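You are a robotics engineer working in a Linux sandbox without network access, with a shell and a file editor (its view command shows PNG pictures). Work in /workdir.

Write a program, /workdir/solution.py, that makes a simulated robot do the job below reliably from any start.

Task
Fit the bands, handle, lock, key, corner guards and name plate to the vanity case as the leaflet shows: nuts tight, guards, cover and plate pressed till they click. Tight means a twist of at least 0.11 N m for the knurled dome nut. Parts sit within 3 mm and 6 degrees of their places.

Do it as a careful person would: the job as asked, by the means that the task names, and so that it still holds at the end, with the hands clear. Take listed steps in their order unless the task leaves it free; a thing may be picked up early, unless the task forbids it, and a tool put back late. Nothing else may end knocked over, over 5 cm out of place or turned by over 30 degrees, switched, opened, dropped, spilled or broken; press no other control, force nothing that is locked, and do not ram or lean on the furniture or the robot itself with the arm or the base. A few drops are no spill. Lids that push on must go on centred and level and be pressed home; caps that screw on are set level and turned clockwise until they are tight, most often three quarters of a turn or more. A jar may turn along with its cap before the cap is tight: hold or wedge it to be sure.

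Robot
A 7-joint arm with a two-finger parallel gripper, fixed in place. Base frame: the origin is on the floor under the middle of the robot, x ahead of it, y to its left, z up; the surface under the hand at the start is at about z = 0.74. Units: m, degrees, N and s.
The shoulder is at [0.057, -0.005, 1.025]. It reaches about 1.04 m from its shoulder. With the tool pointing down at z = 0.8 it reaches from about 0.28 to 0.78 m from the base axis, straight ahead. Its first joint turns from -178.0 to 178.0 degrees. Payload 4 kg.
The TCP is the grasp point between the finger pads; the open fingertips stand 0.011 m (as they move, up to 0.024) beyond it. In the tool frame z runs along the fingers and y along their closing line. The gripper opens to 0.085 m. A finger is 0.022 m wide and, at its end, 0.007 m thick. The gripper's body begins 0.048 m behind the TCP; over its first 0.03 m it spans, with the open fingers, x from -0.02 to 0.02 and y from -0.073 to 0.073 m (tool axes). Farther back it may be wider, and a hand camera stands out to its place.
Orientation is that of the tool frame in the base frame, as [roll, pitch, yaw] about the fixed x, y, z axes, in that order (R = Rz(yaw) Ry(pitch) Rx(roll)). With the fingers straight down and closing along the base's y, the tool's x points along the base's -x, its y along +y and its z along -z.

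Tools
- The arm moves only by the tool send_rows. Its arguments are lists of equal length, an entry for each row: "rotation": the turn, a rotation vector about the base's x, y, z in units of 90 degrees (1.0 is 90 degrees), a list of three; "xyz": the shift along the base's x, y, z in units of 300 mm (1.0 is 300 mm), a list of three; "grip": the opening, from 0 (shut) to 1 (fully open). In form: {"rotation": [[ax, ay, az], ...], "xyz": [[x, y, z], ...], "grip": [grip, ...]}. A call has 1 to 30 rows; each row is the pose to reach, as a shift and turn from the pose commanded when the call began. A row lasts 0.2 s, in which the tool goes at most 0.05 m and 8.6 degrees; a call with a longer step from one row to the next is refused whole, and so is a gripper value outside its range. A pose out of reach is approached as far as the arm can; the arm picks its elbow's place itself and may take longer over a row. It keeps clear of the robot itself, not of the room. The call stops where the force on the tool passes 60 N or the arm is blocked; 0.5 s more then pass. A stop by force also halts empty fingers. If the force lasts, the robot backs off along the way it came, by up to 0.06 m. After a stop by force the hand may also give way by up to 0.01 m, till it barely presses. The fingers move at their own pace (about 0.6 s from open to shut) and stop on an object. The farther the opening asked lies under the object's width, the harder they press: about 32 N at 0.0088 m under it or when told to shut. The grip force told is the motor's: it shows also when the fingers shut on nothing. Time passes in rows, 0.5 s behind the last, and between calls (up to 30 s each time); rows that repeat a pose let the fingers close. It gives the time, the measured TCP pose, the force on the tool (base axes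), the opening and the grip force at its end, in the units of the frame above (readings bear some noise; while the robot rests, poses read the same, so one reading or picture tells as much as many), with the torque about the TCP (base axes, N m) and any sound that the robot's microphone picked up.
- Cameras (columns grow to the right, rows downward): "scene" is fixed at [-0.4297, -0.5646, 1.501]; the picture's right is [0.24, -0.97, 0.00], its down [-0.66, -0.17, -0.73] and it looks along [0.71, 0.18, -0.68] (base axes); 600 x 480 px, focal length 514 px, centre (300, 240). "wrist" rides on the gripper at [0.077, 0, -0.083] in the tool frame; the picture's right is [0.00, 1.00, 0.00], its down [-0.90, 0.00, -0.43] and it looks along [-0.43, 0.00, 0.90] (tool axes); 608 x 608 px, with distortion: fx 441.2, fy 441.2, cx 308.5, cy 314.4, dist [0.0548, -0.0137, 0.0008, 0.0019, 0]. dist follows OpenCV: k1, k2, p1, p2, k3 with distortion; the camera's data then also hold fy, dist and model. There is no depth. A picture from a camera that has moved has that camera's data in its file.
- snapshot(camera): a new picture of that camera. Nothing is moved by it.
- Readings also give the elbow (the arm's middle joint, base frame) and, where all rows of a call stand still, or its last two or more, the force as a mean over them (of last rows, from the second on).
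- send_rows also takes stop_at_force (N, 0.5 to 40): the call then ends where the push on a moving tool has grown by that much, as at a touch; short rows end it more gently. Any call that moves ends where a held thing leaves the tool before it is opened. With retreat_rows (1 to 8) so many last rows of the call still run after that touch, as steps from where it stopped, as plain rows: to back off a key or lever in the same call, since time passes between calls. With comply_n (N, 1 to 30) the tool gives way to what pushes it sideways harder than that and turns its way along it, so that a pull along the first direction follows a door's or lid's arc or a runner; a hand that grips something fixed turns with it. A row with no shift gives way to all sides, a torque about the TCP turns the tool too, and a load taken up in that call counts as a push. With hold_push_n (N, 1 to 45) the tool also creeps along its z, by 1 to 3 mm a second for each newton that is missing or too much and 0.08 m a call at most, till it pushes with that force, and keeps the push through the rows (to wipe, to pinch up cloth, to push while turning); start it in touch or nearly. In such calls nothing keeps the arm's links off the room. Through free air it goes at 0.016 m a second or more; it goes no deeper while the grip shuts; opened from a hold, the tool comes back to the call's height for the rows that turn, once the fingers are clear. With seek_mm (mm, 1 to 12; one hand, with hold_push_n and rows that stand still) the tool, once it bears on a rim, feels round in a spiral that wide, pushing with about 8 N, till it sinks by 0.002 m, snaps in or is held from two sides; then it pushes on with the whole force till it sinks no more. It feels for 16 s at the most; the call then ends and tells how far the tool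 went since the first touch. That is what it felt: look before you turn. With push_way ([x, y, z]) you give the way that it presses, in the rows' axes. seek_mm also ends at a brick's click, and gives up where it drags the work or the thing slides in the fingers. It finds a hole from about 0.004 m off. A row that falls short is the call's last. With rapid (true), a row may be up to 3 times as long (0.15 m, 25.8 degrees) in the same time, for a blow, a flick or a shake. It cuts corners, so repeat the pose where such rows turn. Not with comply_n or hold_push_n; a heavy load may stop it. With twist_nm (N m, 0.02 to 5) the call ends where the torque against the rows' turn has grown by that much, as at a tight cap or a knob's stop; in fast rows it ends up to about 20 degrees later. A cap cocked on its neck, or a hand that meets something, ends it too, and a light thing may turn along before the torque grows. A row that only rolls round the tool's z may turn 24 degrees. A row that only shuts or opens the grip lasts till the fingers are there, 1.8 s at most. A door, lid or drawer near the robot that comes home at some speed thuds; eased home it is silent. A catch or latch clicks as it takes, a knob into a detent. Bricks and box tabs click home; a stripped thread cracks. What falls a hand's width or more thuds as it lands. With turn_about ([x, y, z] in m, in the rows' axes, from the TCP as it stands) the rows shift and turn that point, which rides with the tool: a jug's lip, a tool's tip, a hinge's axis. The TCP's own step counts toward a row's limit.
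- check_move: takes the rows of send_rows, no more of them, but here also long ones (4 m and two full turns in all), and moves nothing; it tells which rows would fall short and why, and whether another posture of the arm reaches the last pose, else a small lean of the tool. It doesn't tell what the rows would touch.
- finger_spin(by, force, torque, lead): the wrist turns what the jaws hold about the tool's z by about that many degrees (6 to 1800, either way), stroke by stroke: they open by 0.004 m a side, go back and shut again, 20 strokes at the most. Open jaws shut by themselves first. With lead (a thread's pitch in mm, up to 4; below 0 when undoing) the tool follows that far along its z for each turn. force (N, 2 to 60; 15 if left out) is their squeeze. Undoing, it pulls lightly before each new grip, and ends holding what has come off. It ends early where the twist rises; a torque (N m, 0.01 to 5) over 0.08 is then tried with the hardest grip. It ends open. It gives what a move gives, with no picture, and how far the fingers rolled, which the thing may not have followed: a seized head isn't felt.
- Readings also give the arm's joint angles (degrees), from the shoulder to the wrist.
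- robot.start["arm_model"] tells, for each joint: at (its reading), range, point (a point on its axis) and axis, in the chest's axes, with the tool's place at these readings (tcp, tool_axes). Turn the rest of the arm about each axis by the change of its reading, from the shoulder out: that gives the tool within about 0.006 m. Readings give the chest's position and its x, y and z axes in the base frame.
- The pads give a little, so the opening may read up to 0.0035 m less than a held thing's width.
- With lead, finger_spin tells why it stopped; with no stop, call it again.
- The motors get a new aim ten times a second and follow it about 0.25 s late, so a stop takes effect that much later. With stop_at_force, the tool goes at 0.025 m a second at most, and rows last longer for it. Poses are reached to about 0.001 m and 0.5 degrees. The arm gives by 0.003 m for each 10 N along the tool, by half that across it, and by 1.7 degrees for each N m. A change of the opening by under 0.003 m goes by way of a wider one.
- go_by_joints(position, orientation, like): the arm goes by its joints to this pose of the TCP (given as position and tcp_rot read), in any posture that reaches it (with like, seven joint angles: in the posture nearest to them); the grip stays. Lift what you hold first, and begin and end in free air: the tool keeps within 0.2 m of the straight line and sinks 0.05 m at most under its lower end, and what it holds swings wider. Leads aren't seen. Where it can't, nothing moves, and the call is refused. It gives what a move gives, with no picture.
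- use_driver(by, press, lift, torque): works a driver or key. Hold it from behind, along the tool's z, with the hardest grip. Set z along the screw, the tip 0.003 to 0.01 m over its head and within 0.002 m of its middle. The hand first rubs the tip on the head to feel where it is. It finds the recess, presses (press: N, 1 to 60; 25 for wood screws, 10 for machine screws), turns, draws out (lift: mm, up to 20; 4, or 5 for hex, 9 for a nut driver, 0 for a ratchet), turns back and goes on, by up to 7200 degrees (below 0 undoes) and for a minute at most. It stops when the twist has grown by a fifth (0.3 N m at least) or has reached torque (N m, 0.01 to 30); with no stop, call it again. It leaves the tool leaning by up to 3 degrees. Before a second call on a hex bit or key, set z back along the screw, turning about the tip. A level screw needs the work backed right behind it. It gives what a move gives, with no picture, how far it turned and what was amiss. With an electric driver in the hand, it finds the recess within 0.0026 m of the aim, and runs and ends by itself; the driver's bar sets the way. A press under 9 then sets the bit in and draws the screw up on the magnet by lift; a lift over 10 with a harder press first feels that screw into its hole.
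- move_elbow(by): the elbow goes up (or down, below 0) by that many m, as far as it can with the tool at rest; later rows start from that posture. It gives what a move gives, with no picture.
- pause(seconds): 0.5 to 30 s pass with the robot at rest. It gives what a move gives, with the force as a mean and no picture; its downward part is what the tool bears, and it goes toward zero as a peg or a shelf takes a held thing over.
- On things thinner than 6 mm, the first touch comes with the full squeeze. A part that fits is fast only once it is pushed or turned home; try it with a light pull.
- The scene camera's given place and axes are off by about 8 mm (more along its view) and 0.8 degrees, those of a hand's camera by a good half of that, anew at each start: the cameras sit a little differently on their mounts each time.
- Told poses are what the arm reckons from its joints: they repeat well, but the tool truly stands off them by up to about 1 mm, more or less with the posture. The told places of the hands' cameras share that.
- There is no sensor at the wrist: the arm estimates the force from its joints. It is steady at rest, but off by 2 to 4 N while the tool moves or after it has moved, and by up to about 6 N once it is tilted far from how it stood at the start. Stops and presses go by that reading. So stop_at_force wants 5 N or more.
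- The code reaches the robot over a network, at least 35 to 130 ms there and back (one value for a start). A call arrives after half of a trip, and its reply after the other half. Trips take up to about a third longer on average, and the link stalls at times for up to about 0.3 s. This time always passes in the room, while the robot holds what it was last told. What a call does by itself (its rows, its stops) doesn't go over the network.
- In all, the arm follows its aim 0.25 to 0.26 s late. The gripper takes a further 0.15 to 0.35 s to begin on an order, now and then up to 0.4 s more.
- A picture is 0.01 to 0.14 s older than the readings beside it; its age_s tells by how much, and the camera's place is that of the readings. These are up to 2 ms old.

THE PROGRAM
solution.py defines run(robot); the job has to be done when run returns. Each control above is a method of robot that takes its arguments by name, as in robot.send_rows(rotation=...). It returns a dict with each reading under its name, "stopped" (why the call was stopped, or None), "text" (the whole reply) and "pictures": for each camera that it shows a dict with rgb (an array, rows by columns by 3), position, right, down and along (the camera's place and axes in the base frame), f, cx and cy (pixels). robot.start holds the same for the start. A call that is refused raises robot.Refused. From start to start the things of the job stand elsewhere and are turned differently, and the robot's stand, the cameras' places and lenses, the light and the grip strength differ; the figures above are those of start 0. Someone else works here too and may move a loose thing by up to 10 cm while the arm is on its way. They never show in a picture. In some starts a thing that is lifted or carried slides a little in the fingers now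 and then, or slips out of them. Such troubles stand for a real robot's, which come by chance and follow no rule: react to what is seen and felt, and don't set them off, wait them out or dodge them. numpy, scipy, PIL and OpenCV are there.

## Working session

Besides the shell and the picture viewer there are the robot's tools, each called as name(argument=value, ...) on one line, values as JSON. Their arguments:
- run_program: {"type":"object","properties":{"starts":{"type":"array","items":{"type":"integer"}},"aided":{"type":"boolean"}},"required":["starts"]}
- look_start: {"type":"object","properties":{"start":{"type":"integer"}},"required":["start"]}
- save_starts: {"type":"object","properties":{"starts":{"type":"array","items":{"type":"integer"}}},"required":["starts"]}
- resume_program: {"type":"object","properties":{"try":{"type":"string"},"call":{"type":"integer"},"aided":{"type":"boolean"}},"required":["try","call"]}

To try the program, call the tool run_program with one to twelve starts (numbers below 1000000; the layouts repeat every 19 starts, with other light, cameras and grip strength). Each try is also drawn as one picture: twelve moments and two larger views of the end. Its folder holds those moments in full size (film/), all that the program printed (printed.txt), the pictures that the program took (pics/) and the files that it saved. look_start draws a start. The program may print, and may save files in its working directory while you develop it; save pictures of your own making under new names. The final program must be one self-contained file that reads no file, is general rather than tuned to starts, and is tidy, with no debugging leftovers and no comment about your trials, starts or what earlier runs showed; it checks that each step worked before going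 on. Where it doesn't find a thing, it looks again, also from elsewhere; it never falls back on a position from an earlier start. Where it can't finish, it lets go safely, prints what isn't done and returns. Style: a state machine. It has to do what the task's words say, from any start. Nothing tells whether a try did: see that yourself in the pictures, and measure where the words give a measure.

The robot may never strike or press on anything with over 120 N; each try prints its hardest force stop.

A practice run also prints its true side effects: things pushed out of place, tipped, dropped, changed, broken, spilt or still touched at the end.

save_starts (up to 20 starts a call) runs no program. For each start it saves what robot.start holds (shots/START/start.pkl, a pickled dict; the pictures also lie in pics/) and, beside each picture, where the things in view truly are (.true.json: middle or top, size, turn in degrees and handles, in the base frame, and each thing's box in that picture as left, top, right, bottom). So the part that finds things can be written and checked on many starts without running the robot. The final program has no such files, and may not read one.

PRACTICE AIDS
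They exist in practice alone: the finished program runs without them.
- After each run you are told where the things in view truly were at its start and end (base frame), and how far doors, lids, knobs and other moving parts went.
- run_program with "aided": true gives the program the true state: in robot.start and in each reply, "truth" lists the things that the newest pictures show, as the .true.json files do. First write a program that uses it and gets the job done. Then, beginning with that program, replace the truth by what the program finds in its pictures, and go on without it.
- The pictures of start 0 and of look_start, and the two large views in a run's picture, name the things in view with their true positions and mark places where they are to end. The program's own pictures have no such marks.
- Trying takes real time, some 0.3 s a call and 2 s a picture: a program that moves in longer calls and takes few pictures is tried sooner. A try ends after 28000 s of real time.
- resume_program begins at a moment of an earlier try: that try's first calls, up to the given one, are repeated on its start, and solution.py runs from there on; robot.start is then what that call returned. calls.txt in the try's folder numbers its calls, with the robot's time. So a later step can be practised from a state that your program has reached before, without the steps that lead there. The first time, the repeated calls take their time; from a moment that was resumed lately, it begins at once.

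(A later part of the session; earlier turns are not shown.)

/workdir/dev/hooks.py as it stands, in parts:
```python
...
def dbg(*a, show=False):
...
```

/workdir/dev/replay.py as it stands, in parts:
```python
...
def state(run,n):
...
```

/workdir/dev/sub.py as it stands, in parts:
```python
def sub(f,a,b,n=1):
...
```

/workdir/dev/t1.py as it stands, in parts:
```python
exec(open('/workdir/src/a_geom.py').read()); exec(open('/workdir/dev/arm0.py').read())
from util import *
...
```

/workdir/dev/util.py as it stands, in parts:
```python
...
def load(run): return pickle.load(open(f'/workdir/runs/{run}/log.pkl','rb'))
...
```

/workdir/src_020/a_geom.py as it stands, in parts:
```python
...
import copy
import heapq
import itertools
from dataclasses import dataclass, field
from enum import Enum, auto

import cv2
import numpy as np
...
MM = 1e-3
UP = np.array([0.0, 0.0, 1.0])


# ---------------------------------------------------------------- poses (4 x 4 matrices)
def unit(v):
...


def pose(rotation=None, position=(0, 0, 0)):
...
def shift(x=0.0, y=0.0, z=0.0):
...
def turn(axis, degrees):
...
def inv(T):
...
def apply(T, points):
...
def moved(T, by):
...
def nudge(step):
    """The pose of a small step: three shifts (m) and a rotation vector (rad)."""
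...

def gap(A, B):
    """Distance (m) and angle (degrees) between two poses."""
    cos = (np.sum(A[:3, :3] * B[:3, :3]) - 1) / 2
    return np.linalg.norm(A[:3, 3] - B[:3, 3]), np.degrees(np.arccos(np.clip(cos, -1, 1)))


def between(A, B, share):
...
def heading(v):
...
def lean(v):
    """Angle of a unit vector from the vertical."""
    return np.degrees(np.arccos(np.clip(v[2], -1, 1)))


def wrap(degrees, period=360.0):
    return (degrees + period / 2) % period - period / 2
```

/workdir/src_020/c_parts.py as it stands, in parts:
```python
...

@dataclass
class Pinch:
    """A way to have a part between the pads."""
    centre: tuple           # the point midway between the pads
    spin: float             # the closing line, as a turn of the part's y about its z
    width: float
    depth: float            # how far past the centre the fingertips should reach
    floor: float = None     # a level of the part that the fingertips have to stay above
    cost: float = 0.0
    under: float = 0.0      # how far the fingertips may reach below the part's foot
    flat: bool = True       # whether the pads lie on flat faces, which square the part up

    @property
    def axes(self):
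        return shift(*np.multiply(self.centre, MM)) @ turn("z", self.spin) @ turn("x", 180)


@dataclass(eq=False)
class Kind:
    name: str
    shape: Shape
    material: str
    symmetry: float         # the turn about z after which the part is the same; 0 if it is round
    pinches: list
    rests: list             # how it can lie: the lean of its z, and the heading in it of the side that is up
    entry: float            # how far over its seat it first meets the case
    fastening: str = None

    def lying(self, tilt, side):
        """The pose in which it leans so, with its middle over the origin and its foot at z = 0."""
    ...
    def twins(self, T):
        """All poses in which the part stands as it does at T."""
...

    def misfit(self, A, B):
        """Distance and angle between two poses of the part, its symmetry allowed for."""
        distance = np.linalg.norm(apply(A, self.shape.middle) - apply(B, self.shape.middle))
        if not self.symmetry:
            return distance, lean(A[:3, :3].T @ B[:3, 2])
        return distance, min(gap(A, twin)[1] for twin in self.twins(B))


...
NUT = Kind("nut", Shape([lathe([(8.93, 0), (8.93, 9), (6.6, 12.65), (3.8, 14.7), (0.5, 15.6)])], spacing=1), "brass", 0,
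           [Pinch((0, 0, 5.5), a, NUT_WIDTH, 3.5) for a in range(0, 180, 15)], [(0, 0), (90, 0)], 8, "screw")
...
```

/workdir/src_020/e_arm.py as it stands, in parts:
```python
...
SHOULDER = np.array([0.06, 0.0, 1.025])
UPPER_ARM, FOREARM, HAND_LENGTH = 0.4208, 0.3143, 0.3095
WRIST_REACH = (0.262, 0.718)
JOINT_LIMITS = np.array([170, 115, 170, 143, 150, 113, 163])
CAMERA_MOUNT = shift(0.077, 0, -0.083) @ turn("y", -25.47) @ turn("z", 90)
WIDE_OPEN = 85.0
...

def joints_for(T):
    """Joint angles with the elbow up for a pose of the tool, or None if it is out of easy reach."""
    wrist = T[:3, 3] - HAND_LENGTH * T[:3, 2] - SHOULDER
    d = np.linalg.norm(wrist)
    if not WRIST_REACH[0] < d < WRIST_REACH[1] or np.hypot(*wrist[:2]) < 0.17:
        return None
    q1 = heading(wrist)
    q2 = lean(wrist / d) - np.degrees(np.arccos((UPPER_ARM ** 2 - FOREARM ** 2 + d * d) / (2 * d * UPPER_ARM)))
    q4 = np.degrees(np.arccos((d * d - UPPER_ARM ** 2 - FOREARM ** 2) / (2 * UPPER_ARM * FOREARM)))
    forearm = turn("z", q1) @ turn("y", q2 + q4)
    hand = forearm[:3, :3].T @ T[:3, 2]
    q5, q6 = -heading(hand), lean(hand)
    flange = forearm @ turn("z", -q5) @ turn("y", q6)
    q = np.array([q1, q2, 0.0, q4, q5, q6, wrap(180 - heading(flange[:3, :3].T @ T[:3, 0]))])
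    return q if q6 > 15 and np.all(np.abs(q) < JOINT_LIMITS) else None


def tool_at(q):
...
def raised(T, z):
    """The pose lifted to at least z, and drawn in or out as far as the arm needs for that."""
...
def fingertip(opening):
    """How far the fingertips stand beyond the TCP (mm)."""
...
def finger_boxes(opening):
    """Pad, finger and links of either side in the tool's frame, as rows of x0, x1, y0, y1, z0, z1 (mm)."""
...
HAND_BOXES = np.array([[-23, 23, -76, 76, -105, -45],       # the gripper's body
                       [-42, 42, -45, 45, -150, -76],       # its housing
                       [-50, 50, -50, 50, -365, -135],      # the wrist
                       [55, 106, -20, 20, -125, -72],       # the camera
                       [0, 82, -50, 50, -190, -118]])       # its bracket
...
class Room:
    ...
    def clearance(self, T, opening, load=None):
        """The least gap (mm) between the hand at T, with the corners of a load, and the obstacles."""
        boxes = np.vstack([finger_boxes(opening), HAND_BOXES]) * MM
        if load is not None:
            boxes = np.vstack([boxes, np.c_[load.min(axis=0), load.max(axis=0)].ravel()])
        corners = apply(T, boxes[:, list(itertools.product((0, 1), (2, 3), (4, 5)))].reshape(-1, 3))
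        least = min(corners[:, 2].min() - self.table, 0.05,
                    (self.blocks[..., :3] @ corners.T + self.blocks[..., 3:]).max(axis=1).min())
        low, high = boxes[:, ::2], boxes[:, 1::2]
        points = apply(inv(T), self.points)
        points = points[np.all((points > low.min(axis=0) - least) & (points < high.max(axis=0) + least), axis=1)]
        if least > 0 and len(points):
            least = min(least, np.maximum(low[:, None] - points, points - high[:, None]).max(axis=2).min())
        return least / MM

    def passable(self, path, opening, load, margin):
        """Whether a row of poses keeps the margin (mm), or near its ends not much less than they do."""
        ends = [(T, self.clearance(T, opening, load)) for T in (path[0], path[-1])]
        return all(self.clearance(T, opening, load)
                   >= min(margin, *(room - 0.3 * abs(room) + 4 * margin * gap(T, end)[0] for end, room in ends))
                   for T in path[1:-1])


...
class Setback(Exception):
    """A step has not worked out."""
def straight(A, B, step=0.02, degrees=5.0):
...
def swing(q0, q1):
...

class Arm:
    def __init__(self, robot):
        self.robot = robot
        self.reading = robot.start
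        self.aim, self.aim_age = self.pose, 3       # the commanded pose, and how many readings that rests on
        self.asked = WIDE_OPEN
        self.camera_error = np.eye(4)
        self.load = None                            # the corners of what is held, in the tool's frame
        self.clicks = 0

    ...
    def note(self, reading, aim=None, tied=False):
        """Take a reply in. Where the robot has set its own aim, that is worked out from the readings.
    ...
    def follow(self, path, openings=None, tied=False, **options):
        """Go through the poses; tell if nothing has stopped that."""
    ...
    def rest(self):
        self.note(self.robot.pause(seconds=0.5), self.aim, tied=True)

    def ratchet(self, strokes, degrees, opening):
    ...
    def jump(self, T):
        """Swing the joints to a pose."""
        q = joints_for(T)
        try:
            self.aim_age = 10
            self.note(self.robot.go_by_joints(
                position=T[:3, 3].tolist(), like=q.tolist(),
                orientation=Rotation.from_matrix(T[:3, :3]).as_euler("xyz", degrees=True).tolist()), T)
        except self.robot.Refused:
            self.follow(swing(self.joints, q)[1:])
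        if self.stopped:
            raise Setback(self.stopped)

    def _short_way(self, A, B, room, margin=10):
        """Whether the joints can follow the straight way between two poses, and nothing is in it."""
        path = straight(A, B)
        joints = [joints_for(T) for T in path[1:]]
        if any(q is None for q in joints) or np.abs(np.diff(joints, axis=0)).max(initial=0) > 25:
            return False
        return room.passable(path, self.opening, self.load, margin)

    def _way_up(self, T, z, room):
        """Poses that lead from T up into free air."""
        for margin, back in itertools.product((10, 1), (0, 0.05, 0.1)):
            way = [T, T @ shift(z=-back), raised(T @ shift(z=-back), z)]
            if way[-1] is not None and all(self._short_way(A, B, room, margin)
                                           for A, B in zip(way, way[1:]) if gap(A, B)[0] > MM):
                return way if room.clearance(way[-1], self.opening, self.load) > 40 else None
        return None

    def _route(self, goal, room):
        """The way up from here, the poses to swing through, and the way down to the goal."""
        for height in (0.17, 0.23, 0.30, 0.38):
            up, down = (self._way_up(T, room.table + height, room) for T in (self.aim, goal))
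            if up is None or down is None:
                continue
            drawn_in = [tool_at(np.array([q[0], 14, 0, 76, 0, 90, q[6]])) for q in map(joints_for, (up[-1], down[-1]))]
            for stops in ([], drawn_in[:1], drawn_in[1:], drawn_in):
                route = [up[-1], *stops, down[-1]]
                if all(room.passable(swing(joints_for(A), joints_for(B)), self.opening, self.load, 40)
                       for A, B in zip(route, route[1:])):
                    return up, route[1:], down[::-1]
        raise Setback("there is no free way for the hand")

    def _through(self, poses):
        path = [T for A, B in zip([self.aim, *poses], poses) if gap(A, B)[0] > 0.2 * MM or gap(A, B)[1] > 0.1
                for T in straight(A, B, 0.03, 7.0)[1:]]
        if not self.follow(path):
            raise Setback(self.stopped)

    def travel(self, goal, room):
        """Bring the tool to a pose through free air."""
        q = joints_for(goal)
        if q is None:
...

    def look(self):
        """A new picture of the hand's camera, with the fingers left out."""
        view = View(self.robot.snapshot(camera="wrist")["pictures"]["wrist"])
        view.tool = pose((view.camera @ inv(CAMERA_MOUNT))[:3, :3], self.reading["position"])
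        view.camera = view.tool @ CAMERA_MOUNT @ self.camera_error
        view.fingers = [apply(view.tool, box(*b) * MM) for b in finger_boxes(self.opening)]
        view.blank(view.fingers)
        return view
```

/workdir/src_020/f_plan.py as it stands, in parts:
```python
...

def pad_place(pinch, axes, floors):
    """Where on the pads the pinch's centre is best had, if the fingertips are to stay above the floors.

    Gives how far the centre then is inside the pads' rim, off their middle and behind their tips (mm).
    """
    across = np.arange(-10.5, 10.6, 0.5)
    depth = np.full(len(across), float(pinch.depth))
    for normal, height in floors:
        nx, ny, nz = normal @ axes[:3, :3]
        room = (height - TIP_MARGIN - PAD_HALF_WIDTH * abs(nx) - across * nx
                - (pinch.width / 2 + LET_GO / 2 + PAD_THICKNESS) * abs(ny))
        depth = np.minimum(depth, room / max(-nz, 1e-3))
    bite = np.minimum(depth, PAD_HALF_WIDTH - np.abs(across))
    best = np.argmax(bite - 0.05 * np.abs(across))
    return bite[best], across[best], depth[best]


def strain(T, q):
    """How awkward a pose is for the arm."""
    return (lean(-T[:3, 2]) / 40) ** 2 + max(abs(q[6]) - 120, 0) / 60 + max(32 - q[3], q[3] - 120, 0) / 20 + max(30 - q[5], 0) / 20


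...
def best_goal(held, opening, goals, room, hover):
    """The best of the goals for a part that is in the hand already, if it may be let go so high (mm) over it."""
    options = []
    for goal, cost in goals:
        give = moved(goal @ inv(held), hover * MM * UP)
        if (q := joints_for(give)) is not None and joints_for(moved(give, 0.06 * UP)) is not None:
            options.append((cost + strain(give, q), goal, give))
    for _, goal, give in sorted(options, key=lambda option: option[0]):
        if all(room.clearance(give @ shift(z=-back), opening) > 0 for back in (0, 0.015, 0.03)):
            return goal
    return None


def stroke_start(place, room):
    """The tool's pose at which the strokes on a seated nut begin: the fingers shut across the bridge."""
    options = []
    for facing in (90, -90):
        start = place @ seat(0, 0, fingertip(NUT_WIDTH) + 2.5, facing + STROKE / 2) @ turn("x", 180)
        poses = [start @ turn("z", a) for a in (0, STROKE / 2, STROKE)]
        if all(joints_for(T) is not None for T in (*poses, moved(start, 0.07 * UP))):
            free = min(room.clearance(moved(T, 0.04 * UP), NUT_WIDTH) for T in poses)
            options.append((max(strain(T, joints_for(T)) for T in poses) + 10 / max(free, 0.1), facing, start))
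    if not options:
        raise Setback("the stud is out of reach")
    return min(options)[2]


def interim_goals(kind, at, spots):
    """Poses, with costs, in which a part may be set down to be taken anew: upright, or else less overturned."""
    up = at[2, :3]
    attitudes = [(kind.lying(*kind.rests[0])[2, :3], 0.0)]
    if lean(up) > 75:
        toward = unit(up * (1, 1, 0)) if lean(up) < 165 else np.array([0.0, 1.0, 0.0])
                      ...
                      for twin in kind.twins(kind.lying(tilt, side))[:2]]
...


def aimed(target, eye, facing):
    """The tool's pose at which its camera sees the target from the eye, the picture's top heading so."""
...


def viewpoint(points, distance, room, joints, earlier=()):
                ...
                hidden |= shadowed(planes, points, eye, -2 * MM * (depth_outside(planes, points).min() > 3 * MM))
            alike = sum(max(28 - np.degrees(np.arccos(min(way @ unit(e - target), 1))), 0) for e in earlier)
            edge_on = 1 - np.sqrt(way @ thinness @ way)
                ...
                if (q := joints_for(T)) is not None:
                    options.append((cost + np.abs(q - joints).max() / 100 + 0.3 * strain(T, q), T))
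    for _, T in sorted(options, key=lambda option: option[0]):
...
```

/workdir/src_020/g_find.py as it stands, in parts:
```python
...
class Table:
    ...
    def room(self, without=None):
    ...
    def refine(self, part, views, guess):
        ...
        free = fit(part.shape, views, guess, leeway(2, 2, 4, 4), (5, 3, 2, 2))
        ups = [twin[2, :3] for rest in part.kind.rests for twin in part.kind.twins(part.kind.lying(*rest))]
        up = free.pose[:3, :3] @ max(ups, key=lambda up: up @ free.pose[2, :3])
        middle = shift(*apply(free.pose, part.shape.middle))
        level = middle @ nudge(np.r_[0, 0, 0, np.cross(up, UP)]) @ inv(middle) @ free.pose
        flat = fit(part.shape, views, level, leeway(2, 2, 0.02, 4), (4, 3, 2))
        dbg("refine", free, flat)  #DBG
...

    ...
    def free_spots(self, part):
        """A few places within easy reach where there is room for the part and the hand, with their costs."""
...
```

```bash
cd /workdir && for s in 10 13 9; do echo "--- $s"; grep -m1 -A20 " stock " runs/020_start$s/log.txt | grep "guard"; done; cat > dev/t22.py <<'E'
import json,glob
for s in range(19):
    fs=glob.glob(f'/workdir/shots/{s}/pics/*scene*.true.json')+glob.glob(f'/workdir/shots/{s}/*scene*.true.json')
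    d=json.load(open(fs[0]))
    if s==10: print(json.dumps(d)[:900])
    th=d if isinstance(d,list) else d.get('things',d)
    print(s,[ (t.get('name'),[round(x*1000) for x in (t.get('middle') or t.get('top'))]) for t in th if 'guard' in t.get('name','')])
E
./py dev/t22.py | sed "s/'corner guard[^']*', //g" | cut -c1-900
```

```text
--- 10
   <corner guard 0.64 [324.5 -548.0 770.6 y82.1 t118.0]> 
   <corner guard 0.87 [130.7 -362.9 762.3 y115.5 t42.3]> 
   <corner guard 0.87 [198.8 -170.0 762.3 y-117.0 t43.7]> 
   <corner guard 0.90 [219.5 -337.0 762.0 y159.9 t43.8]> 
34 56s == CHOOSE corner guard
--- 13
   <corner guard 0.76 [310.5 -434.0 742.4 y37.1 t128.6]> 
   <corner guard 0.87 [90.5 -351.5 761.9 y92.8 t42.5]> 
   <corner guard 0.88 [331.0 -627.7 761.7 y-90.3 t23.1]> 
   <corner guard 0.89 [223.6 -273.4 761.4 y-28.6 t42.0]> 
34 59s == CHOOSE corner guard
--- 9
   <corner guard 0.75 [268.8 -208.1 760.5 y-177.0 t37.2]> 
   <corner guard 0.81 [542.5 -317.9 746.0 y-62.1 t147.1]> 
   <corner guard 0.83 [509.4 -205.6 770.1 y-16.8 t41.8]> 
   <corner guard 0.87 [380.0 -260.1 762.2 y19.0 t42.2]> 
34 59s == CHOOSE corner guardTraceback (most recent call last):
  File "/workdir/dev/t22.py", line 7, in <module>
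    print(s,[ (t.get('name'),[round(x*1000) for x in (t.get('middle') or t.get('top'))]) for t in th if 'guard' in t.get('name','')])
                                                      ^^^^^^^^^^^^^^^^^^^^^^^^^^^^^^^
TypeError: 'NoneType' object is not iterable
```

```bash
cd /workdir && ls shots/10 shots/10/pics; python3 -c "
import json,glob
d=json.load(open(glob.glob('/workdir/shots/10/**/*scene*.true.json',recursive=True)[0]))
print(json.dumps(d)[:1500])"
```

```text
shots/10:
pics
start.pkl

shots/10/pics:
000_scene.json
000_scene.png
000_scene.true.json
000_wrist.json
000_wrist.png
000_wrist.true.json
{"time_s": 0.0, "things": [{"name": "red vanity case", "centre": [0.416, -0.416, 0.794], "size": [0.3, 0.17, 0.108], "yaw": -135.0, "tilt": 0, "foot_top_z": [0.74, 0.847], "box": [264, 166, 413, 294]}, {"name": "tan leather band", "centre": [0.602, 0.013, 0.76], "size": [0.028, 0.17, 0.004], "yaw": -123.0, "tilt": 0, "foot_top_z": [0.758, 0.762], "box": [146, 155, 206, 186]}, {"name": "tan leather band", "centre": [0.569, -0.037, 0.76], "size": [0.028, 0.17, 0.004], "yaw": -123.0, "tilt": 0, "foot_top_z": [0.758, 0.762], "box": [160, 163, 221, 196]}, {"name": "tan leather handle", "centre": [0.419, -0.062, 0.752], "size": [0.18, 0.018, 0.051], "yaw": 40.0, "tilt": 103, "foot_top_z": [0.731, 0.773], "box": [169, 190, 207, 242]}, {"name": "brass handle bridge", "centre": [0.591, -0.216, 0.764], "size": [0.02, 0.078, 0.012], "yaw": 173.0, "tilt": 0, "foot_top_z": [0.758, 0.77], "box": [247, 175, 279, 185]}, {"name": "brass handle bridge", "centre": [0.266, -0.172, 0.746], "size": [0.02, 0.078, 0.012], "yaw": -134.0, "tilt": 0, "foot_top_z": [0.74, 0.752], "box": [189, 263, 227, 285]}, {"name": "steel lock barrel", "centre": [0.289, -0.362, 0.75], "size": [0.03, 0.018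, 0.021], "yaw": -144.0, "tilt": 0, "foot_top_z": [0.74, 0.761], "box": [293, 266, 307, 282]}, {"name": "small case key", "centre": [0.042, -0.58, 0.767], "size": [0.022, 0.002, 0.036], "yaw": -132.0, "tilt": 2, "foot_top_z": [0.749, 0.785], "box": [401, 377, 413, 392]}, {"name": "steel handle saddle", "centre": [0.6
```

```bash
cd /workdir && cat > dev/t22.py <<'E'
import json,glob,numpy as np
for s in range(19):
    th=[]
    for cam in ('scene','wrist'):
        for t in json.load(open(f'/workdir/shots/{s}/pics/000_{cam}.true.json'))['things']:
            if 'centre' in t and not any(t['centre']==u['centre'] for u in th): th.append(t)
    c=[t for t in th if 'vanity' in t['name']][0]; a=np.radians(c['yaw']); R=np.array([[np.cos(a),np.sin(a)],[-np.sin(a),np.cos(a)]])
    loc=lambda t:(R@(np.array(t['centre'][:2])-c['centre'][:2])*1000).round().astype(int).tolist()
    odd=[(t['name'].split()[-1],t['tilt'],loc(t),round(t['foot_top_z'][0]*1000)) for t in th if 'tilt' in t and (abs(t['tilt']-42)>4 if 'guard' in t['name'] else t['tilt']>6)]
    print(s,len(th),sum('guard' in t['name'] for t in th),odd)
E
./py dev/t22.py
```

```text
0 16 2 []
1 16 2 [('bridge', 11, [-286, -173], 743)]
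2 16 2 []
3 16 2 [('bridge', 8, [-31, 205], 749), ('guard', 24, [-274, -188], 729)]
4 16 2 [('handle', 7, [-345, 37], 738)]
5 16 2 [('handle', 8, [18, 268], 738), ('bridge', 8, [-45, 559], 740)]
6 16 2 []
7 16 2 [('bridge', 11, [-214, -249], 748), ('bridge', 9, [-356, -20], 747)]
8 16 2 [('bridge', 14, [-332, -320], 740)]
9 16 2 [('guard', 146, [-79, -478], 730), ('nut', 90, [-160, -420], 737)]
10 16 2 [('handle', 103, [-252, -248], 731), ('guard', 117, [167, 24], 729)]
11 16 2 [('bridge', 17, [-173, -251], 740)]
12 16 2 [('handle', 7, [-231, 58], 738)]
13 16 2 [('guard', 131, [-17, -133], 732), ('guard', 24, [154, -215], 729)]
14 16 2 [('bridge', 7, [-274, 82], 740)]
15 16 2 [('bridge', 10, [-202, 21], 740)]
16 16 2 []
17 16 2 []
18 16 2 [('guard', 131, [-170, 31], 732)]
```

```bash
cd /workdir && cat > dev/t23.py <<'E'
from replay import *
import time
S=pickle.load(open('/workdir/shots/0/start.pkl','rb'))
m=S['arm_model']; print([j['range'] for j in (m['joints'] if 'joints' in m else m)])
Q=[]
for f in glob.glob('/workdir/runs/*/calls.pkl'):
    Q+=[c[2]['joint angles'] for c in pickle.load(open(f,'rb')) if isinstance(c[2],dict) and 'joint angles' in c[2]]
Q=np.array(Q); print(Q.min(0),Q.max(0))
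for f in glob.glob('/workdir/runs/00[3-6]*/log.pkl'):
    try:
        L=pickle.load(open(f,'rb')); q=np.array([x['q'] for x in L if isinstance(x,dict) and 'q' in x]); print(f[14:26],q.min(0),q.max(0))
    except Exception as e: print(e)
job=state('020_start3',36); room=job.table.room(); T=job.arm.aim
t=time.time()
for i in range(100): room.clearance(T,50)
print('clearance',(time.time()-t)*10,'ms',len(room.points),len(room.blocks)); t=time.time()
for i in range(100): joints_for(T)
print('ik',(time.time()-t)*10,'ms'); t=time.time(); job.table.room(); print('room',time.time()-t)
E
./py dev/t23.py
```

```text
Traceback (most recent call last):
  File "/workdir/dev/t23.py", line 4, in <module>
    m=S['arm_model']; print([j['range'] for j in (m['joints'] if 'joints' in m else m)])
                             ~^^^^^^^^^
TypeError: string indices must be integers, not 'str'
```

```bash
cd /workdir && sed -i "s/; print(\[j\['range'\].*/; import re; print(re.findall(r\"'range': (.*?\\\\])\", str(m)))/" dev/t23.py && ./py dev/t23.py
```

```text
['[[-175.0, 175.0]']
[-136.6  -36.5  -83.7    1.3 -145.6  -31.7 -162.7] [ 82.4  75.5  60.2 141.3 137.8 117.8 173.5]
005_start6/l [-102.    13.2  -32.4   24.6  -41.7   37.4  -97.4] [ 10.4  73.   46.9 120.7  26.8  83.2 159.5]
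zero-size array to reduction operation minimum which has no identity
zero-size array to reduction operation minimum which has no identity
zero-size array to reduction operation minimum which has no identity
004_start6/l [-101.6   39.  -123.6   20.7  -35.    48.2  -94. ] [  6.2  90.4  41.3  98.6 120.5 104.6 174.1]
zero-size array to reduction operation minimum which has no identity
clearance 0.33408403396606445 ms 10242 33
ik 0.04071474075317383 ms
room 0.007306814193725586
```

```bash
cd /workdir && python3 -c "
import pickle
m=pickle.load(open('/workdir/shots/0/start.pkl','rb'))['arm_model']
print([v['range'] for v in m.values()])"; grep -h REFUSED runs/0[12]*/log.txt | cut -c1-200 | head -5; cat dev/sub.py; cat dev/build.sh
```

```text
110 207s    REFUSED go_by_joints it found no way there; nothing moved
def sub(f,a,b,n=1):
    f='/workdir/src/'+f if '/' not in f else f
    s=open(f).read(); assert s.count(a)>=1,(f,a); open(f,'w').write(s.replace(a,b) if n==0 else s.replace(a,b,n))
def between(f,a,b,new):
    "replace from the start of a up to (not including) b"
    f='/workdir/src/'+f if '/' not in f else f
    s=open(f).read(); i=s.index(a); j=s.index(b,i+1) if b else len(s); open(f,'w').write(s[:i]+new+s[j:])
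#!/bin/bash
# build.sh dev|final
cd /workdir
if [ "$1" = final ]; then cat src/*.py | grep -v '#DBG' > solution.py; else cat src/*.py dev/hooks.py $2 > solution.py; fi
python3 -m py_compile solution.py && wc -l solution.pyTraceback (most recent call last):
  File "<string>", line 4, in <module>
    print([v['range'] for v in m.values()])
           ~^^^^^^^^^
TypeError: list indices must be integers or slices, not str
```

```bash
cd /workdir && python3 -c "
import pickle,re
m=pickle.load(open('/workdir/shots/0/start.pkl','rb'))['arm_model']
print(m['range'])"
```

```text
[[-175.0, 175.0], [-126.0, 126.0], [-175.0, 175.0], [2.0, 145.0], [-175.0, 175.0], [-117.0, 117.0], [-175.0, 175.0]]
```

```bash
cd /workdir && cat > dev/e1.py <<'E'
from sub import *
# ---- arm
between('e_arm.py','WRIST_REACH =','CAMERA_MOUNT','''FULL_SPAN = np.array([[-172, -120, -1, 14, -165, 10, -171], [172, 120, 1, 144, 165, 116, 171]])     # of the joints
EASY_SPAN = np.array([[-168, -115, -1, 25, -140, 18, -160], [168, 115, 1, 140, 140, 112, 160]])     # for making plans
''')
between('e_arm.py','def joints_for','    q1 = heading','''def joints_for(T, span=EASY_SPAN):
    """Joint angles with the elbow up for a pose of the tool, or None if they are not within the span."""
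    wrist = T[:3, 3] - HAND_LENGTH * T[:3, 2] - SHOULDER
    d = np.linalg.norm(wrist)
    if d >= UPPER_ARM + FOREARM or np.hypot(*wrist[:2]) < (0.17 if span is EASY_SPAN else 0.14):
        return None
''')
sub('e_arm.py',"    return q if q6 > 15 and np.all(np.abs(q) < JOINT_LIMITS) else None","    return q if np.all((span[0] < q) & (q < span[1])) else None")
sub('e_arm.py','''@dataclass(eq=False)
class Thing:''','''def hand_boxes(opening):
    return np.vstack([finger_boxes(opening), HAND_BOXES]) * MM


def corners_of(boxes):
    return boxes[:, list(itertools.product((0, 1), (2, 3), (4, 5)))].reshape(-1, 3)


def gap_to(boxes, points):
    """How far the nearest of the points is outside the boxes."""
    return np.maximum(boxes[:, None, ::2] - points, points - boxes[:, None, 1::2]).max(axis=2).min(initial=1.0)


@dataclass(eq=False)
class Thing:''')
between('e_arm.py','        boxes = np.vstack([finger_boxes(opening), HAND_BOXES]) * MM\n        if load','    def passable','''        boxes = hand_boxes(opening)
        if load is not None:
            boxes = np.vstack([boxes, np.c_[load.min(axis=0), load.max(axis=0)].ravel()])
        corners = apply(T, corners_of(boxes))
        least = min(corners[:, 2].min() - self.table, 0.05,
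                    (self.blocks[..., :3] @ corners.T + self.blocks[..., 3:]).max(axis=1).min())
        if least > 0:
            points = apply(inv(T), self.points)
            near = (points > boxes[:, ::2].min(axis=0) - least) & (points < boxes[:, 1::2].max(axis=0) + least)
            least = min(least, gap_to(boxes, points[near.all(axis=1)]))
        return least / MM

''')
sub('e_arm.py','''class Arm:
''','''def drawn_in(q):
    """The posture next to this one in which the hand hangs down high over everything."""
    return np.array([q[0], 14, 0, 76, 0, 90, np.clip(q[6], *EASY_SPAN[:, 6])])


class Arm:
''')
sub('e_arm.py','''        self.note(self.robot.pause(seconds=0.5), self.aim, tied=True)
''','''        self.note(self.robot.pause(seconds=0.5), None if self.stopped else self.aim, tied=True)
''')
sub('e_arm.py','''        """Swing the joints to a pose."""
        q = joints_for(T)''','''        """Swing the joints to a pose."""
        q = joints_for(T, FULL_SPAN)''')
between('e_arm.py','    def _short_way','    def look(self)','''    def _short_way(self, A, B, room, margin=10):
        """Whether the joints can follow the straight way between two poses, and nothing is in it."""
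        path = straight(A, B)
        joints = [joints_for(T, FULL_SPAN) for T in path[1:]]
        if any(q is None for q in joints) or np.abs(np.diff(joints, axis=0)).max(initial=0) > 25:
            return False
        return room.passable(path, self.opening, self.load, margin)

    def _free_swing(self, q0, q1, room, margin=40):
        return room.passable(swing(q0, q1), self.opening, self.load, margin)

    def _ways_up(self, T, room):
        """Rows of poses that lead from T up into free air, the lowest first."""
        for height in (0.17, 0.23, 0.30):
            for margin, back in itertools.product((10, 1), (0, 0.05, 0.1)):
                way = [T, T @ shift(z=-back), raised(T @ shift(z=-back), room.table + height)]
                if (way[-1] is not None and room.clearance(way[-1], self.opening, self.load) > 40
                        and all(gap(A, B)[0] < MM or self._short_way(A, B, room, margin) for A, B in zip(way, way[1:]))):
                    yield way
                    break

    def _way_out(self, T, room):
        """Poses that lead out of a tight spot: back along the fingers, and then along a random tree of swings."""
        chance = np.random.default_rng(0)
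        for margin in (12, 3):
            starts = [T @ shift(z=-back) for back in (0, 0.03, 0.06)]
            starts = [joints_for(B, FULL_SPAN) for B in starts if self._short_way(T, B, room, 1)]
            tree = [[q] for q in starts or [self.joints]]
            for _ in range(400):
                way = tree[chance.integers(len(tree))]
                q = way[-1] + 0.15 * (drawn_in(way[-1]) - way[-1]) + chance.normal(0, 8, 7) * (1, 1, 0, 1, 2, 2, 3)
                if joints_for(tool_at(q), FULL_SPAN) is not None and self._free_swing(way[-1], q, room, margin):
                    tree.append(way := way + [q])
                    if room.clearance(tool_at(q), self.opening, self.load) > 40 and self._free_swing(q, drawn_in(q), room):
                        return [T] + [B for q0, q1 in zip(way, way[1:]) for B in swing(q0, q1)]
        raise Setback("there is no free way for the hand")

    def _route(self, goal, room):
        """The way up from here, the poses to swing through, and the way down to the goal."""
        ups, downs = (list(self._ways_up(T, room)) for T in (self.aim, goal))
        for tight in (False, True):
            for ways, T in ((ups, self.aim), (downs, goal)):
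                if tight or not ways:
                    ways.append(self._way_out(T, room))
            pairs = sorted(itertools.product(ups, downs), key=lambda pair: sum(way[-1][2, 3] for way in pair))
            for high, (up, down) in itertools.product(([], [0], [1], [0, 1]), pairs):
                ends = [joints_for(way[-1], FULL_SPAN) for way in (up, down)]
                route = [ends[0], *(drawn_in(ends[k]) for k in high), ends[1]]
                if all(self._free_swing(q0, q1, room) for q0, q1 in zip(route, route[1:])):
                    return up, [tool_at(q) for q in route[1:]], down[::-1]
        raise Setback("there is no free way for the hand")

    def _through(self, poses):
        path = [T for A, B in zip([self.aim, *poses], poses) if gap(A, B)[0] > 0.2 * MM or gap(A, B)[1] > 0.1
                for T in straight(A, B, 0.03, 7.0)[1:]]
        if not self.follow(path):
            raise Setback(self.stopped)

    def travel(self, goal, room):
        """Bring the tool to a pose through free air."""
        q = joints_for(goal, FULL_SPAN)
        if q is None:
            raise Setback("the place is out of reach")
        for _ in range(2):
            down = [goal]
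            if np.abs(q - self.joints).max() > 70 or not self._short_way(self.aim, goal, room):
                up, stops, down = self._route(goal, room)
                self._through(up)
                for T in stops:
                    self.jump(T)
            self._through(down)
            distance, angle = gap(self.pose, goal)
            if distance < 5 * MM and angle < 3:
                return
        raise Setback("the arm has fallen short of its aim")

''')
# ---- parts
sub('c_parts.py','''    flat: bool = True       # whether the pads lie on flat faces, which square the part up

    @property
    def axes(self):
        return shift(*np.multiply(self.centre, MM)) @ turn("z", self.spin) @ turn("x", 180)
''','''    flat: bool = True       # whether the pads lie on flat faces, which square the part up
    roll: float = 0.0       # how far the closing line rises out of the part's level
    bite: float = 0.2       # how far inside the pads' rim the centre has to be

    @property
    def axes(self):
        return shift(*np.multiply(self.centre, MM)) @ turn("z", self.spin) @ turn("x", 180 + self.roll)
''')
sub('c_parts.py','''    def misfit(self''','''    @property
    def resting_ups(self):
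        """The directions in the part that are up as it lies in its various ways, the usual one first."""
        return np.array([twin[2, :3] for rest in self.rests for twin in self.twins(self.lying(*rest))])

    def toppled(self, ups):
        """The directions in the part that end up on top if it is let go with these on top."""
        solids = self.shape.solids
        centre = np.average([(solid.min(axis=0) + solid.max(axis=0)) / 2 for solid in solids], axis=0,
                            weights=[ConvexHull(solid).volume for solid in solids])
        arms = self.shape.corners[ConvexHull(self.shape.corners).vertices] - centre
        for _ in range(400):
            foot = arms[(ups @ arms.T).argmin(axis=1)]
            ups = unit(ups + 0.02 * unit(foot - ups * np.sum(foot * ups, axis=1, keepdims=True)))
        return ups

    def misfit(self''')
sub('g_find.py','''        ups = [twin[2, :3] for rest in part.kind.rests for twin in part.kind.twins(part.kind.lying(*rest))]
        up = free.pose[:3, :3] @ max(ups, key=lambda up: up @ free.pose[2, :3])
        middle = shift(*apply(free.pose, part.shape.middle))
        level = middle @ nudge(np.r_[0, 0, 0, np.cross(up, UP)]) @ inv(middle) @ free.pose
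''','''        up = free.pose[:3, :3] @ max(part.kind.resting_ups, key=lambda up: up @ free.pose[2, :3])
        middle = shift(*apply(free.pose, part.shape.middle))
        level = middle @ righting(up) @ inv(middle) @ free.pose
''')
sub('a_geom.py','''def wrap(degrees''','''def righting(v):
    """The least turn that makes a unit vector point up."""
    return turn("z", heading(v)) @ turn("y", -lean(v)) @ turn("z", -heading(v))


def wrap(degrees''')
sub('a_geom.py','''def gap(A, B):
    """Distance (m) and angle (degrees) between two poses."""
    cos = (np.sum(A[:3, :3] * B[:3, :3]) - 1) / 2
    return np.linalg.norm(A[:3, 3] - B[:3, 3]), np.degrees(np.arccos(np.clip(cos, -1, 1)))
''','''def angle_of(cosine):
    return np.degrees(np.arccos(np.clip(cosine, -1, 1)))


def gap(A, B):
    """Distance (m) and angle (degrees) between two poses."""
    return np.linalg.norm(A[:3, 3] - B[:3, 3]), angle_of((np.sum(A[:3, :3] * B[:3, :3]) - 1) / 2)
''')
sub('a_geom.py',"    return np.degrees(np.arccos(np.clip(v[2], -1, 1)))","    return angle_of(v[2])")
# ---- planner
between('f_plan.py','@dataclass','def pad_place','''@dataclass
class Grasp:
    pinch: Pinch
    tool: np.ndarray        # the tool's pose in the part's frame
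    opening: float          # of the fingers as they come (mm)
    start: np.ndarray       # where the part is taken
    goal: np.ndarray        # where it is to go
    cost: float


LET_GO = 5.0
TIP_MARGIN = 0.7
STEEPEST = 72       # how far the tool may lean
STROKE = 60.0       # how far the fingers can roll on a nut beside the bridge's block
ALL_ROUND = np.array([(turn("z", 137.508 * k) @ turn("y", angle_of(1 - k / 400)))[:3, 2] for k in range(801)])


''')
between('f_plan.py','def strain','def stroke_start','''def slant(cosine):
    """What it costs to have the tool lean so far."""
    return (angle_of(cosine) / 40) ** 2


def strain(q):
    """How awkward a posture is for the arm."""
    return ((max(38 - q[3], 0) / 10) ** 2 + max(q[3] - 120, 0) / 20 + max(abs(q[4]) - 90, 0) / 30
            + max(32 - q[5], q[5] - 104, 0) / 12 + max(abs(q[6]) - 120, 0) / 60)


def rough_pinches(kind, up):
    """Level pinches across the whole of a part that lies with this direction up; they do for shifting it."""
    corners, pinches = kind.shape.corners / MM, []
    for spin in range(0, 180, 10):
        line = (inv(righting(up)) @ turn("z", spin))[:3, 0]
        a, b = (corners[reach > reach.max() - 0.7].mean(axis=0) for reach in (corners @ line, -corners @ line))
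        width, skew = (a - b) @ line, np.linalg.norm(np.cross(a - b, line))
        if skew < 0.4 * width and width < WIDE_OPEN - 8:
            pinches.append(Pinch((a + b) / 2, heading(line) - 90, width, 5 + skew / 2, cost=3 + 6 * skew / width,
                                 flat=False, roll=90 - lean(line), bite=1 + skew / 3))
    return pinches


def holds_on(kind, pinches, ups, failed, steepest=STEEPEST):
    """The ways to have a part in the hand while it stands with either of these directions up.

    Gives a cost, the pinch and the tool's pose in the part's frame; ways like those that have failed cost more.
    """
    for pinch in pinches:
        floors = [(up, ((pinch.centre - kind.shape.corners / MM) @ up).max() + pinch.under) for up in ups]
        floors += [] if pinch.floor is None else [(UP, pinch.centre[2] - pinch.floor)]
        for axes in [pinch.axes @ turn("y", pitch) for pitch in range(-180, 180, 6)]:
            if angle_of(-ups[0] @ axes[:3, 2]) > STEEPEST or angle_of(-ups[-1] @ axes[:3, 2]) > steepest:
                continue
            bite, across, deepest = pad_place(pinch, axes, floors)
            for depth, flip in itertools.product(deepest - np.arange(0, bite - pinch.bite, 1.0), (0, 180)):
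                tool = axes @ shift(-across * MM, 0, (depth - fingertip(pinch.width)) * MM) @ turn("z", flip)
                doubt = sum(max(1.5 - gap(tool, other)[1] / 20, 0) for other in failed)
                yield pinch.cost + 2 * (1 - min(bite, depth) / pinch.depth) ** 1.5 + doubt, pinch, tool


def fouls(kind, pinch, tool):
    """Whether some other bit of the part is in the hand's way."""
    return gap_to(hand_boxes(min(pinch.width + 1.5, WIDE_OPEN)), apply(inv(tool), kind.shape.point)) < 0


def best_place(tool, places, room, width, spares=(LET_GO,), hover=0.0, rise=0.07, span=EASY_SPAN):
    """Of the places for a part (poses with costs), the best for a hand that holds it so, up to hover (mm) over it.

    Gives the cost, the pose and the best opening of the fingers, who may stand off the part by one of the spares.
    """
    def room_at(T, opening):
        gaps = []
        for back in (0, 0.012, 0.03):
            gaps.append(room.clearance(T @ shift(z=-back), opening) if min(gaps, default=1) > 0.3 else 0)
        return min(*gaps[1:], 6 if len(spares) == 1 else (opening - width) / 2) if min(gaps) > 0.3 else 0

    options = []
    for place, cost in places:
        T = moved(place @ tool, hover * MM * UP)
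        postures = [joints_for(B, span) for B in (T, T @ shift(z=-0.035), moved(T, rise * UP))]
        if all(q is not None for q in postures):
            options.append((cost + (strain(postures[0]) + strain(postures[2])) / 2, place, T))
    best = np.inf, None, None
    for cost, place, T in sorted(options, key=first):
        if cost < best[0]:
            free, opening = max((room_at(T, w), w) for w in np.minimum(width + np.array(spares), WIDE_OPEN))
            if free:
                best = min(best, (cost + 3 / free - 0.5, place, opening), key=first)
    return best


def best_grasp(kind, starts, goals, room, failed=()):
    """The best grasp with which a part can be taken at one of the starts and set upright at one of the goals.

    Both are pairs of a pose and a cost; at all the starts the part lies the same way up.
    """
    up = starts[0][0][2, :3]
    holds = [(cost + slant(-up @ tool[:3, 2]) + slant(-tool[2, 2]) + angle_of(-tool[2, 2]) / 20, pinch, tool)
             for cost, pinch, tool in holds_on(kind, kind.pinches, (up, UP), failed, 1 if kind is NUT else STEEPEST)]
    least = min(cost for _, cost in starts)
    best = Grasp(None, None, None, None, None, np.inf)
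    for cost, pinch, tool in sorted(holds, key=first):
        if cost + least < best.cost and not fouls(kind, pinch, tool):
            giving, goal, _ = best_place(tool, goals, room, pinch.width, hover=pinch.under)
            if cost + least + giving < best.cost:
                taking, start, opening = best_place(tool, starts, room, pinch.width, (6, 12), rise=0.03)
                if cost + taking + giving < best.cost:
                    best = Grasp(pinch, tool, opening, start, goal, cost + taking + giving)
    return best


class Tumble:
    """What comes of letting a part go on the table with this or that direction up, if it has lain as at T."""

    def __init__(self, kind, T):
        self.kind = kind
        self.ups = np.vstack([kind.resting_ups, ALL_ROUND])
        self.ends = kind.toppled(self.ups)
        self.usual = angle_of(self.ends @ self.ups[0]) < 15
        unchanged = np.abs(angle_of(self.ends[:, 2]) - lean(T[2, :3])) < 8
        harm = np.where(self.usual, 0, 3 + angle_of(self.ends[:, 2]) / 40 + 5 * unchanged)
        near = np.exp(-(angle_of(self.ups @ ALL_ROUND.T) / 8) ** 2)
        self.costs = near @ harm[-len(ALL_ROUND):] / near.sum(axis=1) + angle_of(np.sum(self.ups * self.ends, axis=1)) / 25
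        self.feet = (self.ups @ kind.shape.corners.T).min(axis=1)

    def best(self, tool, width):
        """The cost and the number of the best direction for a part that is held so, and how far (mm) it drops."""
        boxes = hand_boxes(min(width + LET_GO, WIDE_OPEN))
        heights = (self.ups @ apply(tool, corners_of(boxes)).T - self.feet[:, None]) / MM
        drops = np.maximum(np.where(corners_of(boxes)[:, 2] > 0, 1, 6) - heights, 0).max(axis=1)
        costs = self.costs + slant(-self.ups @ tool[:3, 2]) + (drops / 4) ** 2
        k = costs.argmin()
        return costs[k], k, drops[k]

    def goals(self, tool, width, spots, room):
        """The poses, with costs, in which the hand can let the part go, and for each the pose it should end in."""
        _, k, drop = self.best(tool, width)
        found = []
        for (place, cost), spin in itertools.product(spots, range(0, 360, 20)):
            T = shift(*place) @ turn("z", spin) @ self.kind.lying(lean(self.ups[k]), heading(self.ups[k]))
            cost = best_place(tool, [(T, cost)], room, width, hover=drop, rise=0.04)[0]
            end = pose((righting(T[:3, :3] @ self.ends[k]) @ T)[:3, :3], T[:3, 3])
            if cost < np.inf:
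                found.append((cost, moved(T, drop * MM * UP),
                              moved(end, (place[2] - apply(end, self.kind.shape.corners)[:, 2].min()) * UP)))
        return sorted(found, key=first), self.usual[k]

    def goal(self, tool, width, spots, seats, room):
        """Where to let the part go, so that it can best be taken anew for one of its seats."""
        found, usual = self.goals(tool, width, spots, room)
        if found and usual and self.kind.symmetry:
            onward = best_grasp(self.kind, [(end, cost) for cost, _, end in found], seats, room)
            dbg("onward", onward.cost, onward.tool, onward.start)  #DBG
            found = [option for option in found if option[2] is onward.start] or found
        return found[0][1] if found else None


def interim_grasp(kind, at, spots, seats, room, failed):
    """The best grasp with which a part can be put down where it is better to take: clear, and less overturned."""
    tumble, up = Tumble(kind, at), at[2, :3]
    holds = [(cost + slant(-up @ tool[:3, 2]), pinch, tool)
             for cost, pinch, tool in holds_on(kind, kind.pinches + rough_pinches(kind, up), [up], failed)]
    grasps = []
    for cost, pinch, tool in sorted(holds, key=first):
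        if (len(grasps) < 4 or cost < grasps[3].cost) and not fouls(kind, pinch, tool):
            taking, _, opening = best_place(tool, [(at, 0)], room, pinch.width, (6, 12), rise=0.03)
            if taking < np.inf:
                grasps.append(Grasp(pinch, tool, opening, at, None, cost + taking + tumble.best(tool, pinch.width)[0]))
                grasps.sort(key=lambda grasp: grasp.cost)
    for grasp in grasps[:12]:
        grasp.goal = tumble.goal(grasp.tool, grasp.pinch.width, spots, seats, room)
        if grasp.goal is not None:
            return grasp
    return None


''')
sub('f_plan.py',"max(strain(T, joints_for(T)) for T in poses)","max(strain(joints_for(T)) for T in poses)")
between('f_plan.py','def interim_goals','def aimed','')
sub('f_plan.py',"np.degrees(np.arccos(min(way @ unit(e - target), 1)))","angle_of(way @ unit(e - target))")
sub('f_plan.py',"0.3 * strain(T, q), T))","0.3 * (strain(q) + slant(-T[2, 2])), T))")
sub('f_plan.py',"sorted(options, key=lambda option: option[0])","sorted(options, key=first)",0)
sub('a_geom.py','''from enum import Enum, auto
''','''from enum import Enum, auto
from operator import itemgetter
''')
sub('a_geom.py','import heapq\n','')
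sub('a_geom.py','''UP = np.array([0.0, 0.0, 1.0])
''','''UP = np.array([0.0, 0.0, 1.0])
first = itemgetter(0)
''')
E
./py dev/e1.py; grep -n "first" src/*.py | grep -v "key=first" | cut -c1-140
cat > dev/t24.py <<'E'
from replay import *
import time
def plan(job,part,verbose=True):
    table=job.table; room=table.room(part); case=table.case.pose
    seats=[(T,0.) for k,p in job.todo if k is part.kind for T in k.twins(case@p)]
    t=time.time(); d=best_grasp(part.kind,[(part.pose,0)],seats,room,()); t1=time.time()
    dbg(' at',part.pose,'up',lean(part.pose[2,:3]),heading(part.pose[2,:3]),'direct',d.cost,d.tool,d.goal,'%.1fs'%(t1-t))
    if d.cost<4: return d,None
    g=interim_grasp(part.kind,part.pose,table.free_spots(part),seats,room,())
    if g: dbg(' interim',g.cost,'w',float(g.pinch.width),'c',float(g.pinch.cost),'open',g.opening,'lean',lean(-(g.start@g.tool)[:3,2]),lean(-(g.goal@g.tool)[:3,2]),'goal',g.goal,heading(g.goal[2,:3]),'%.1fs'%(time.time()-t1))
    else: print(' NONE %.1fs'%(time.time()-t1))
    return d,g
if __name__=='__main__':
  for a in sys.argv[1:]:
    run,n=a.split(':'); job=state('020_start'+run if len(run)<3 else run,int(n)); print(a,job.part.kind.name); plan(job,job.part)
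E
./py dev/t24.py 1:40 1:138 1:305 10:63 10:136 13:116 9:91 4:108
```

```text
src/a_geom.py:16:first = itemgetter(0)
src/c_parts.py:30:    entry: float            # how far over its seat it first meets the case
src/c_parts.py:44:        """The directions in the part that are up as it lies in its various ways, the usual one first."""
src/d_view.py:236:    sigma is the leeway of the guess, taken in the frame axes (at first the base's, through the thing).
src/e_arm.py:212:        for first in range(0, len(path), 30):
src/e_arm.py:213:            rows, grips = path[first:first + 30], openings[first:first + 30]
src/e_arm.py:279:        """Rows of poses that lead from T up into free air, the lowest first."""
src/h_job.py:51:        state = getattr(self, "first", state)  #DBG
src/h_job.py:417:        """Press the part till it clicks: first as it is held, then with the fingertips on top of it."""
1:40 corner guard
0 0s  at [145.0 -769.1 765.4 y74.8 t52.6] up 52.595 24.843 direct 7.762 [3.2 -9.2 21.6 y-165.0 t108.0] [496.9 -284.9 824.2 y44.9 t0.1] 2.6s
0 0s onward 2.071 [-13.8 -13.7 28.1 y-150.0 t180.0] [119.4 -522.1 771.0 y-13.7 t42.2]
0 0s  interim 1.235 w 19.000 c 0.000 open 31.000 lean 19.926 32.221 goal [119.4 -522.1 770.9 y-13.5 t42.2] 45.000 0.9s
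1:138 corner guard
0 0s  at [177.7 -543.7 770.9 y122.7 t44.0] up 44.013 44.873 direct inf None None 1.7s
0 0s onward 2.457 [-12.5 -9.1 28.8 y75.0 t174.0] [127.8 -530.0 771.0 y126.3 t42.2]
0 0s  interim 0.283 w 19.000 c 0.000 open 31.000 lean 2.015 0.200 goal [127.8 -530.0 770.9 y126.5 t42.2] 45.000 0.5s
1:305 corner guard
0 0s  at [131.6 -542.1 770.3 y-135.6 t42.2] up 42.199 45.001 direct inf None None 1.7s
0 0s onward 2.483 [-12.5 -9.1 28.8 y75.0 t174.0] [118.5 -525.8 771.0 y106.3 t42.2]
0 0s  interim 0.281 w 19.000 c 0.000 open 31.000 lean 0.199 0.200 goal [118.5 -525.8 770.9 y106.5 t42.2] 45.000 0.5s
10:63 corner guard
0 0s  at [199.2 -171.1 761.7 y-116.1 t42.2] up 42.199 44.998 direct 5.685 [-13.8 -3.5 28.0 y90.0 t132.0] [250.0 -461.3 824.5 y135.0 t0.0] 2.5s
0 0s onward 1.744 [-10.9 -13.0 28.1 y15.0 t180.0] [102.2 -500.0 771.5 y-53.7 t42.2]
0 0s  interim 1.454 w 19.000 c 0.000 open 31.000 lean 23.801 23.800 goal [102.2 -500.0 771.4 y-53.5 t42.2] 45.000 1.0s
10:136 corner guard
0 0s  at [324.4 -548.6 771.2 y81.9 t117.7] up 117.730 44.539 direct inf None None 0.1s
0 0s onward 2.067 [-11.3 -13.1 28.1 y15.0 t180.0] [94.9 -498.2 771.3 y-85.2 t41.2]
0 0s  interim 8.455 w 43.820 c 4.431 open 55.820 lean 11.791 53.887 goal [94.9 -498.2 781.9 y-110.3 t78.0] 30.036 3.0s
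13:116 corner guard
0 0s  at [312.2 -433.4 744.5 y36.0 t131.0] up 130.999 179.999 direct inf None None 0.0s
0 0s onward 4.945 [-14.4 -11.4 30.1 y-75.0 t162.0] [-3.4 -639.5 762.1 y-47.2 t42.2]
0 0s  interim 8.793 w 31.000 c 2.000 open 43.000 lean 40.999 64.939 goal [-3.4 -639.5 758.2 y-45.9 t25.2] -174.696 5.4s
9:91 corner guard
0 0s  at [542.4 -317.4 745.2 y-62.1 t146.0] up 146.002 -134.998 direct inf None None 0.0s
0 0s  interim 9.122 w 43.500 c 2.000 open 55.500 lean 2.002 18.956 goal [547.2 -188.7 755.0 y97.4 t137.1] -106.956 8.9s
4:108 corner guard
0 0s  at [104.0 -502.1 771.2 y-104.6 t42.2] up 42.199 45.002 direct 2.891 [-12.5 -9.1 28.8 y-105.0 t174.0] [588.3 -448.9 823.5 y-38.8 t0.0] 0.7s
```

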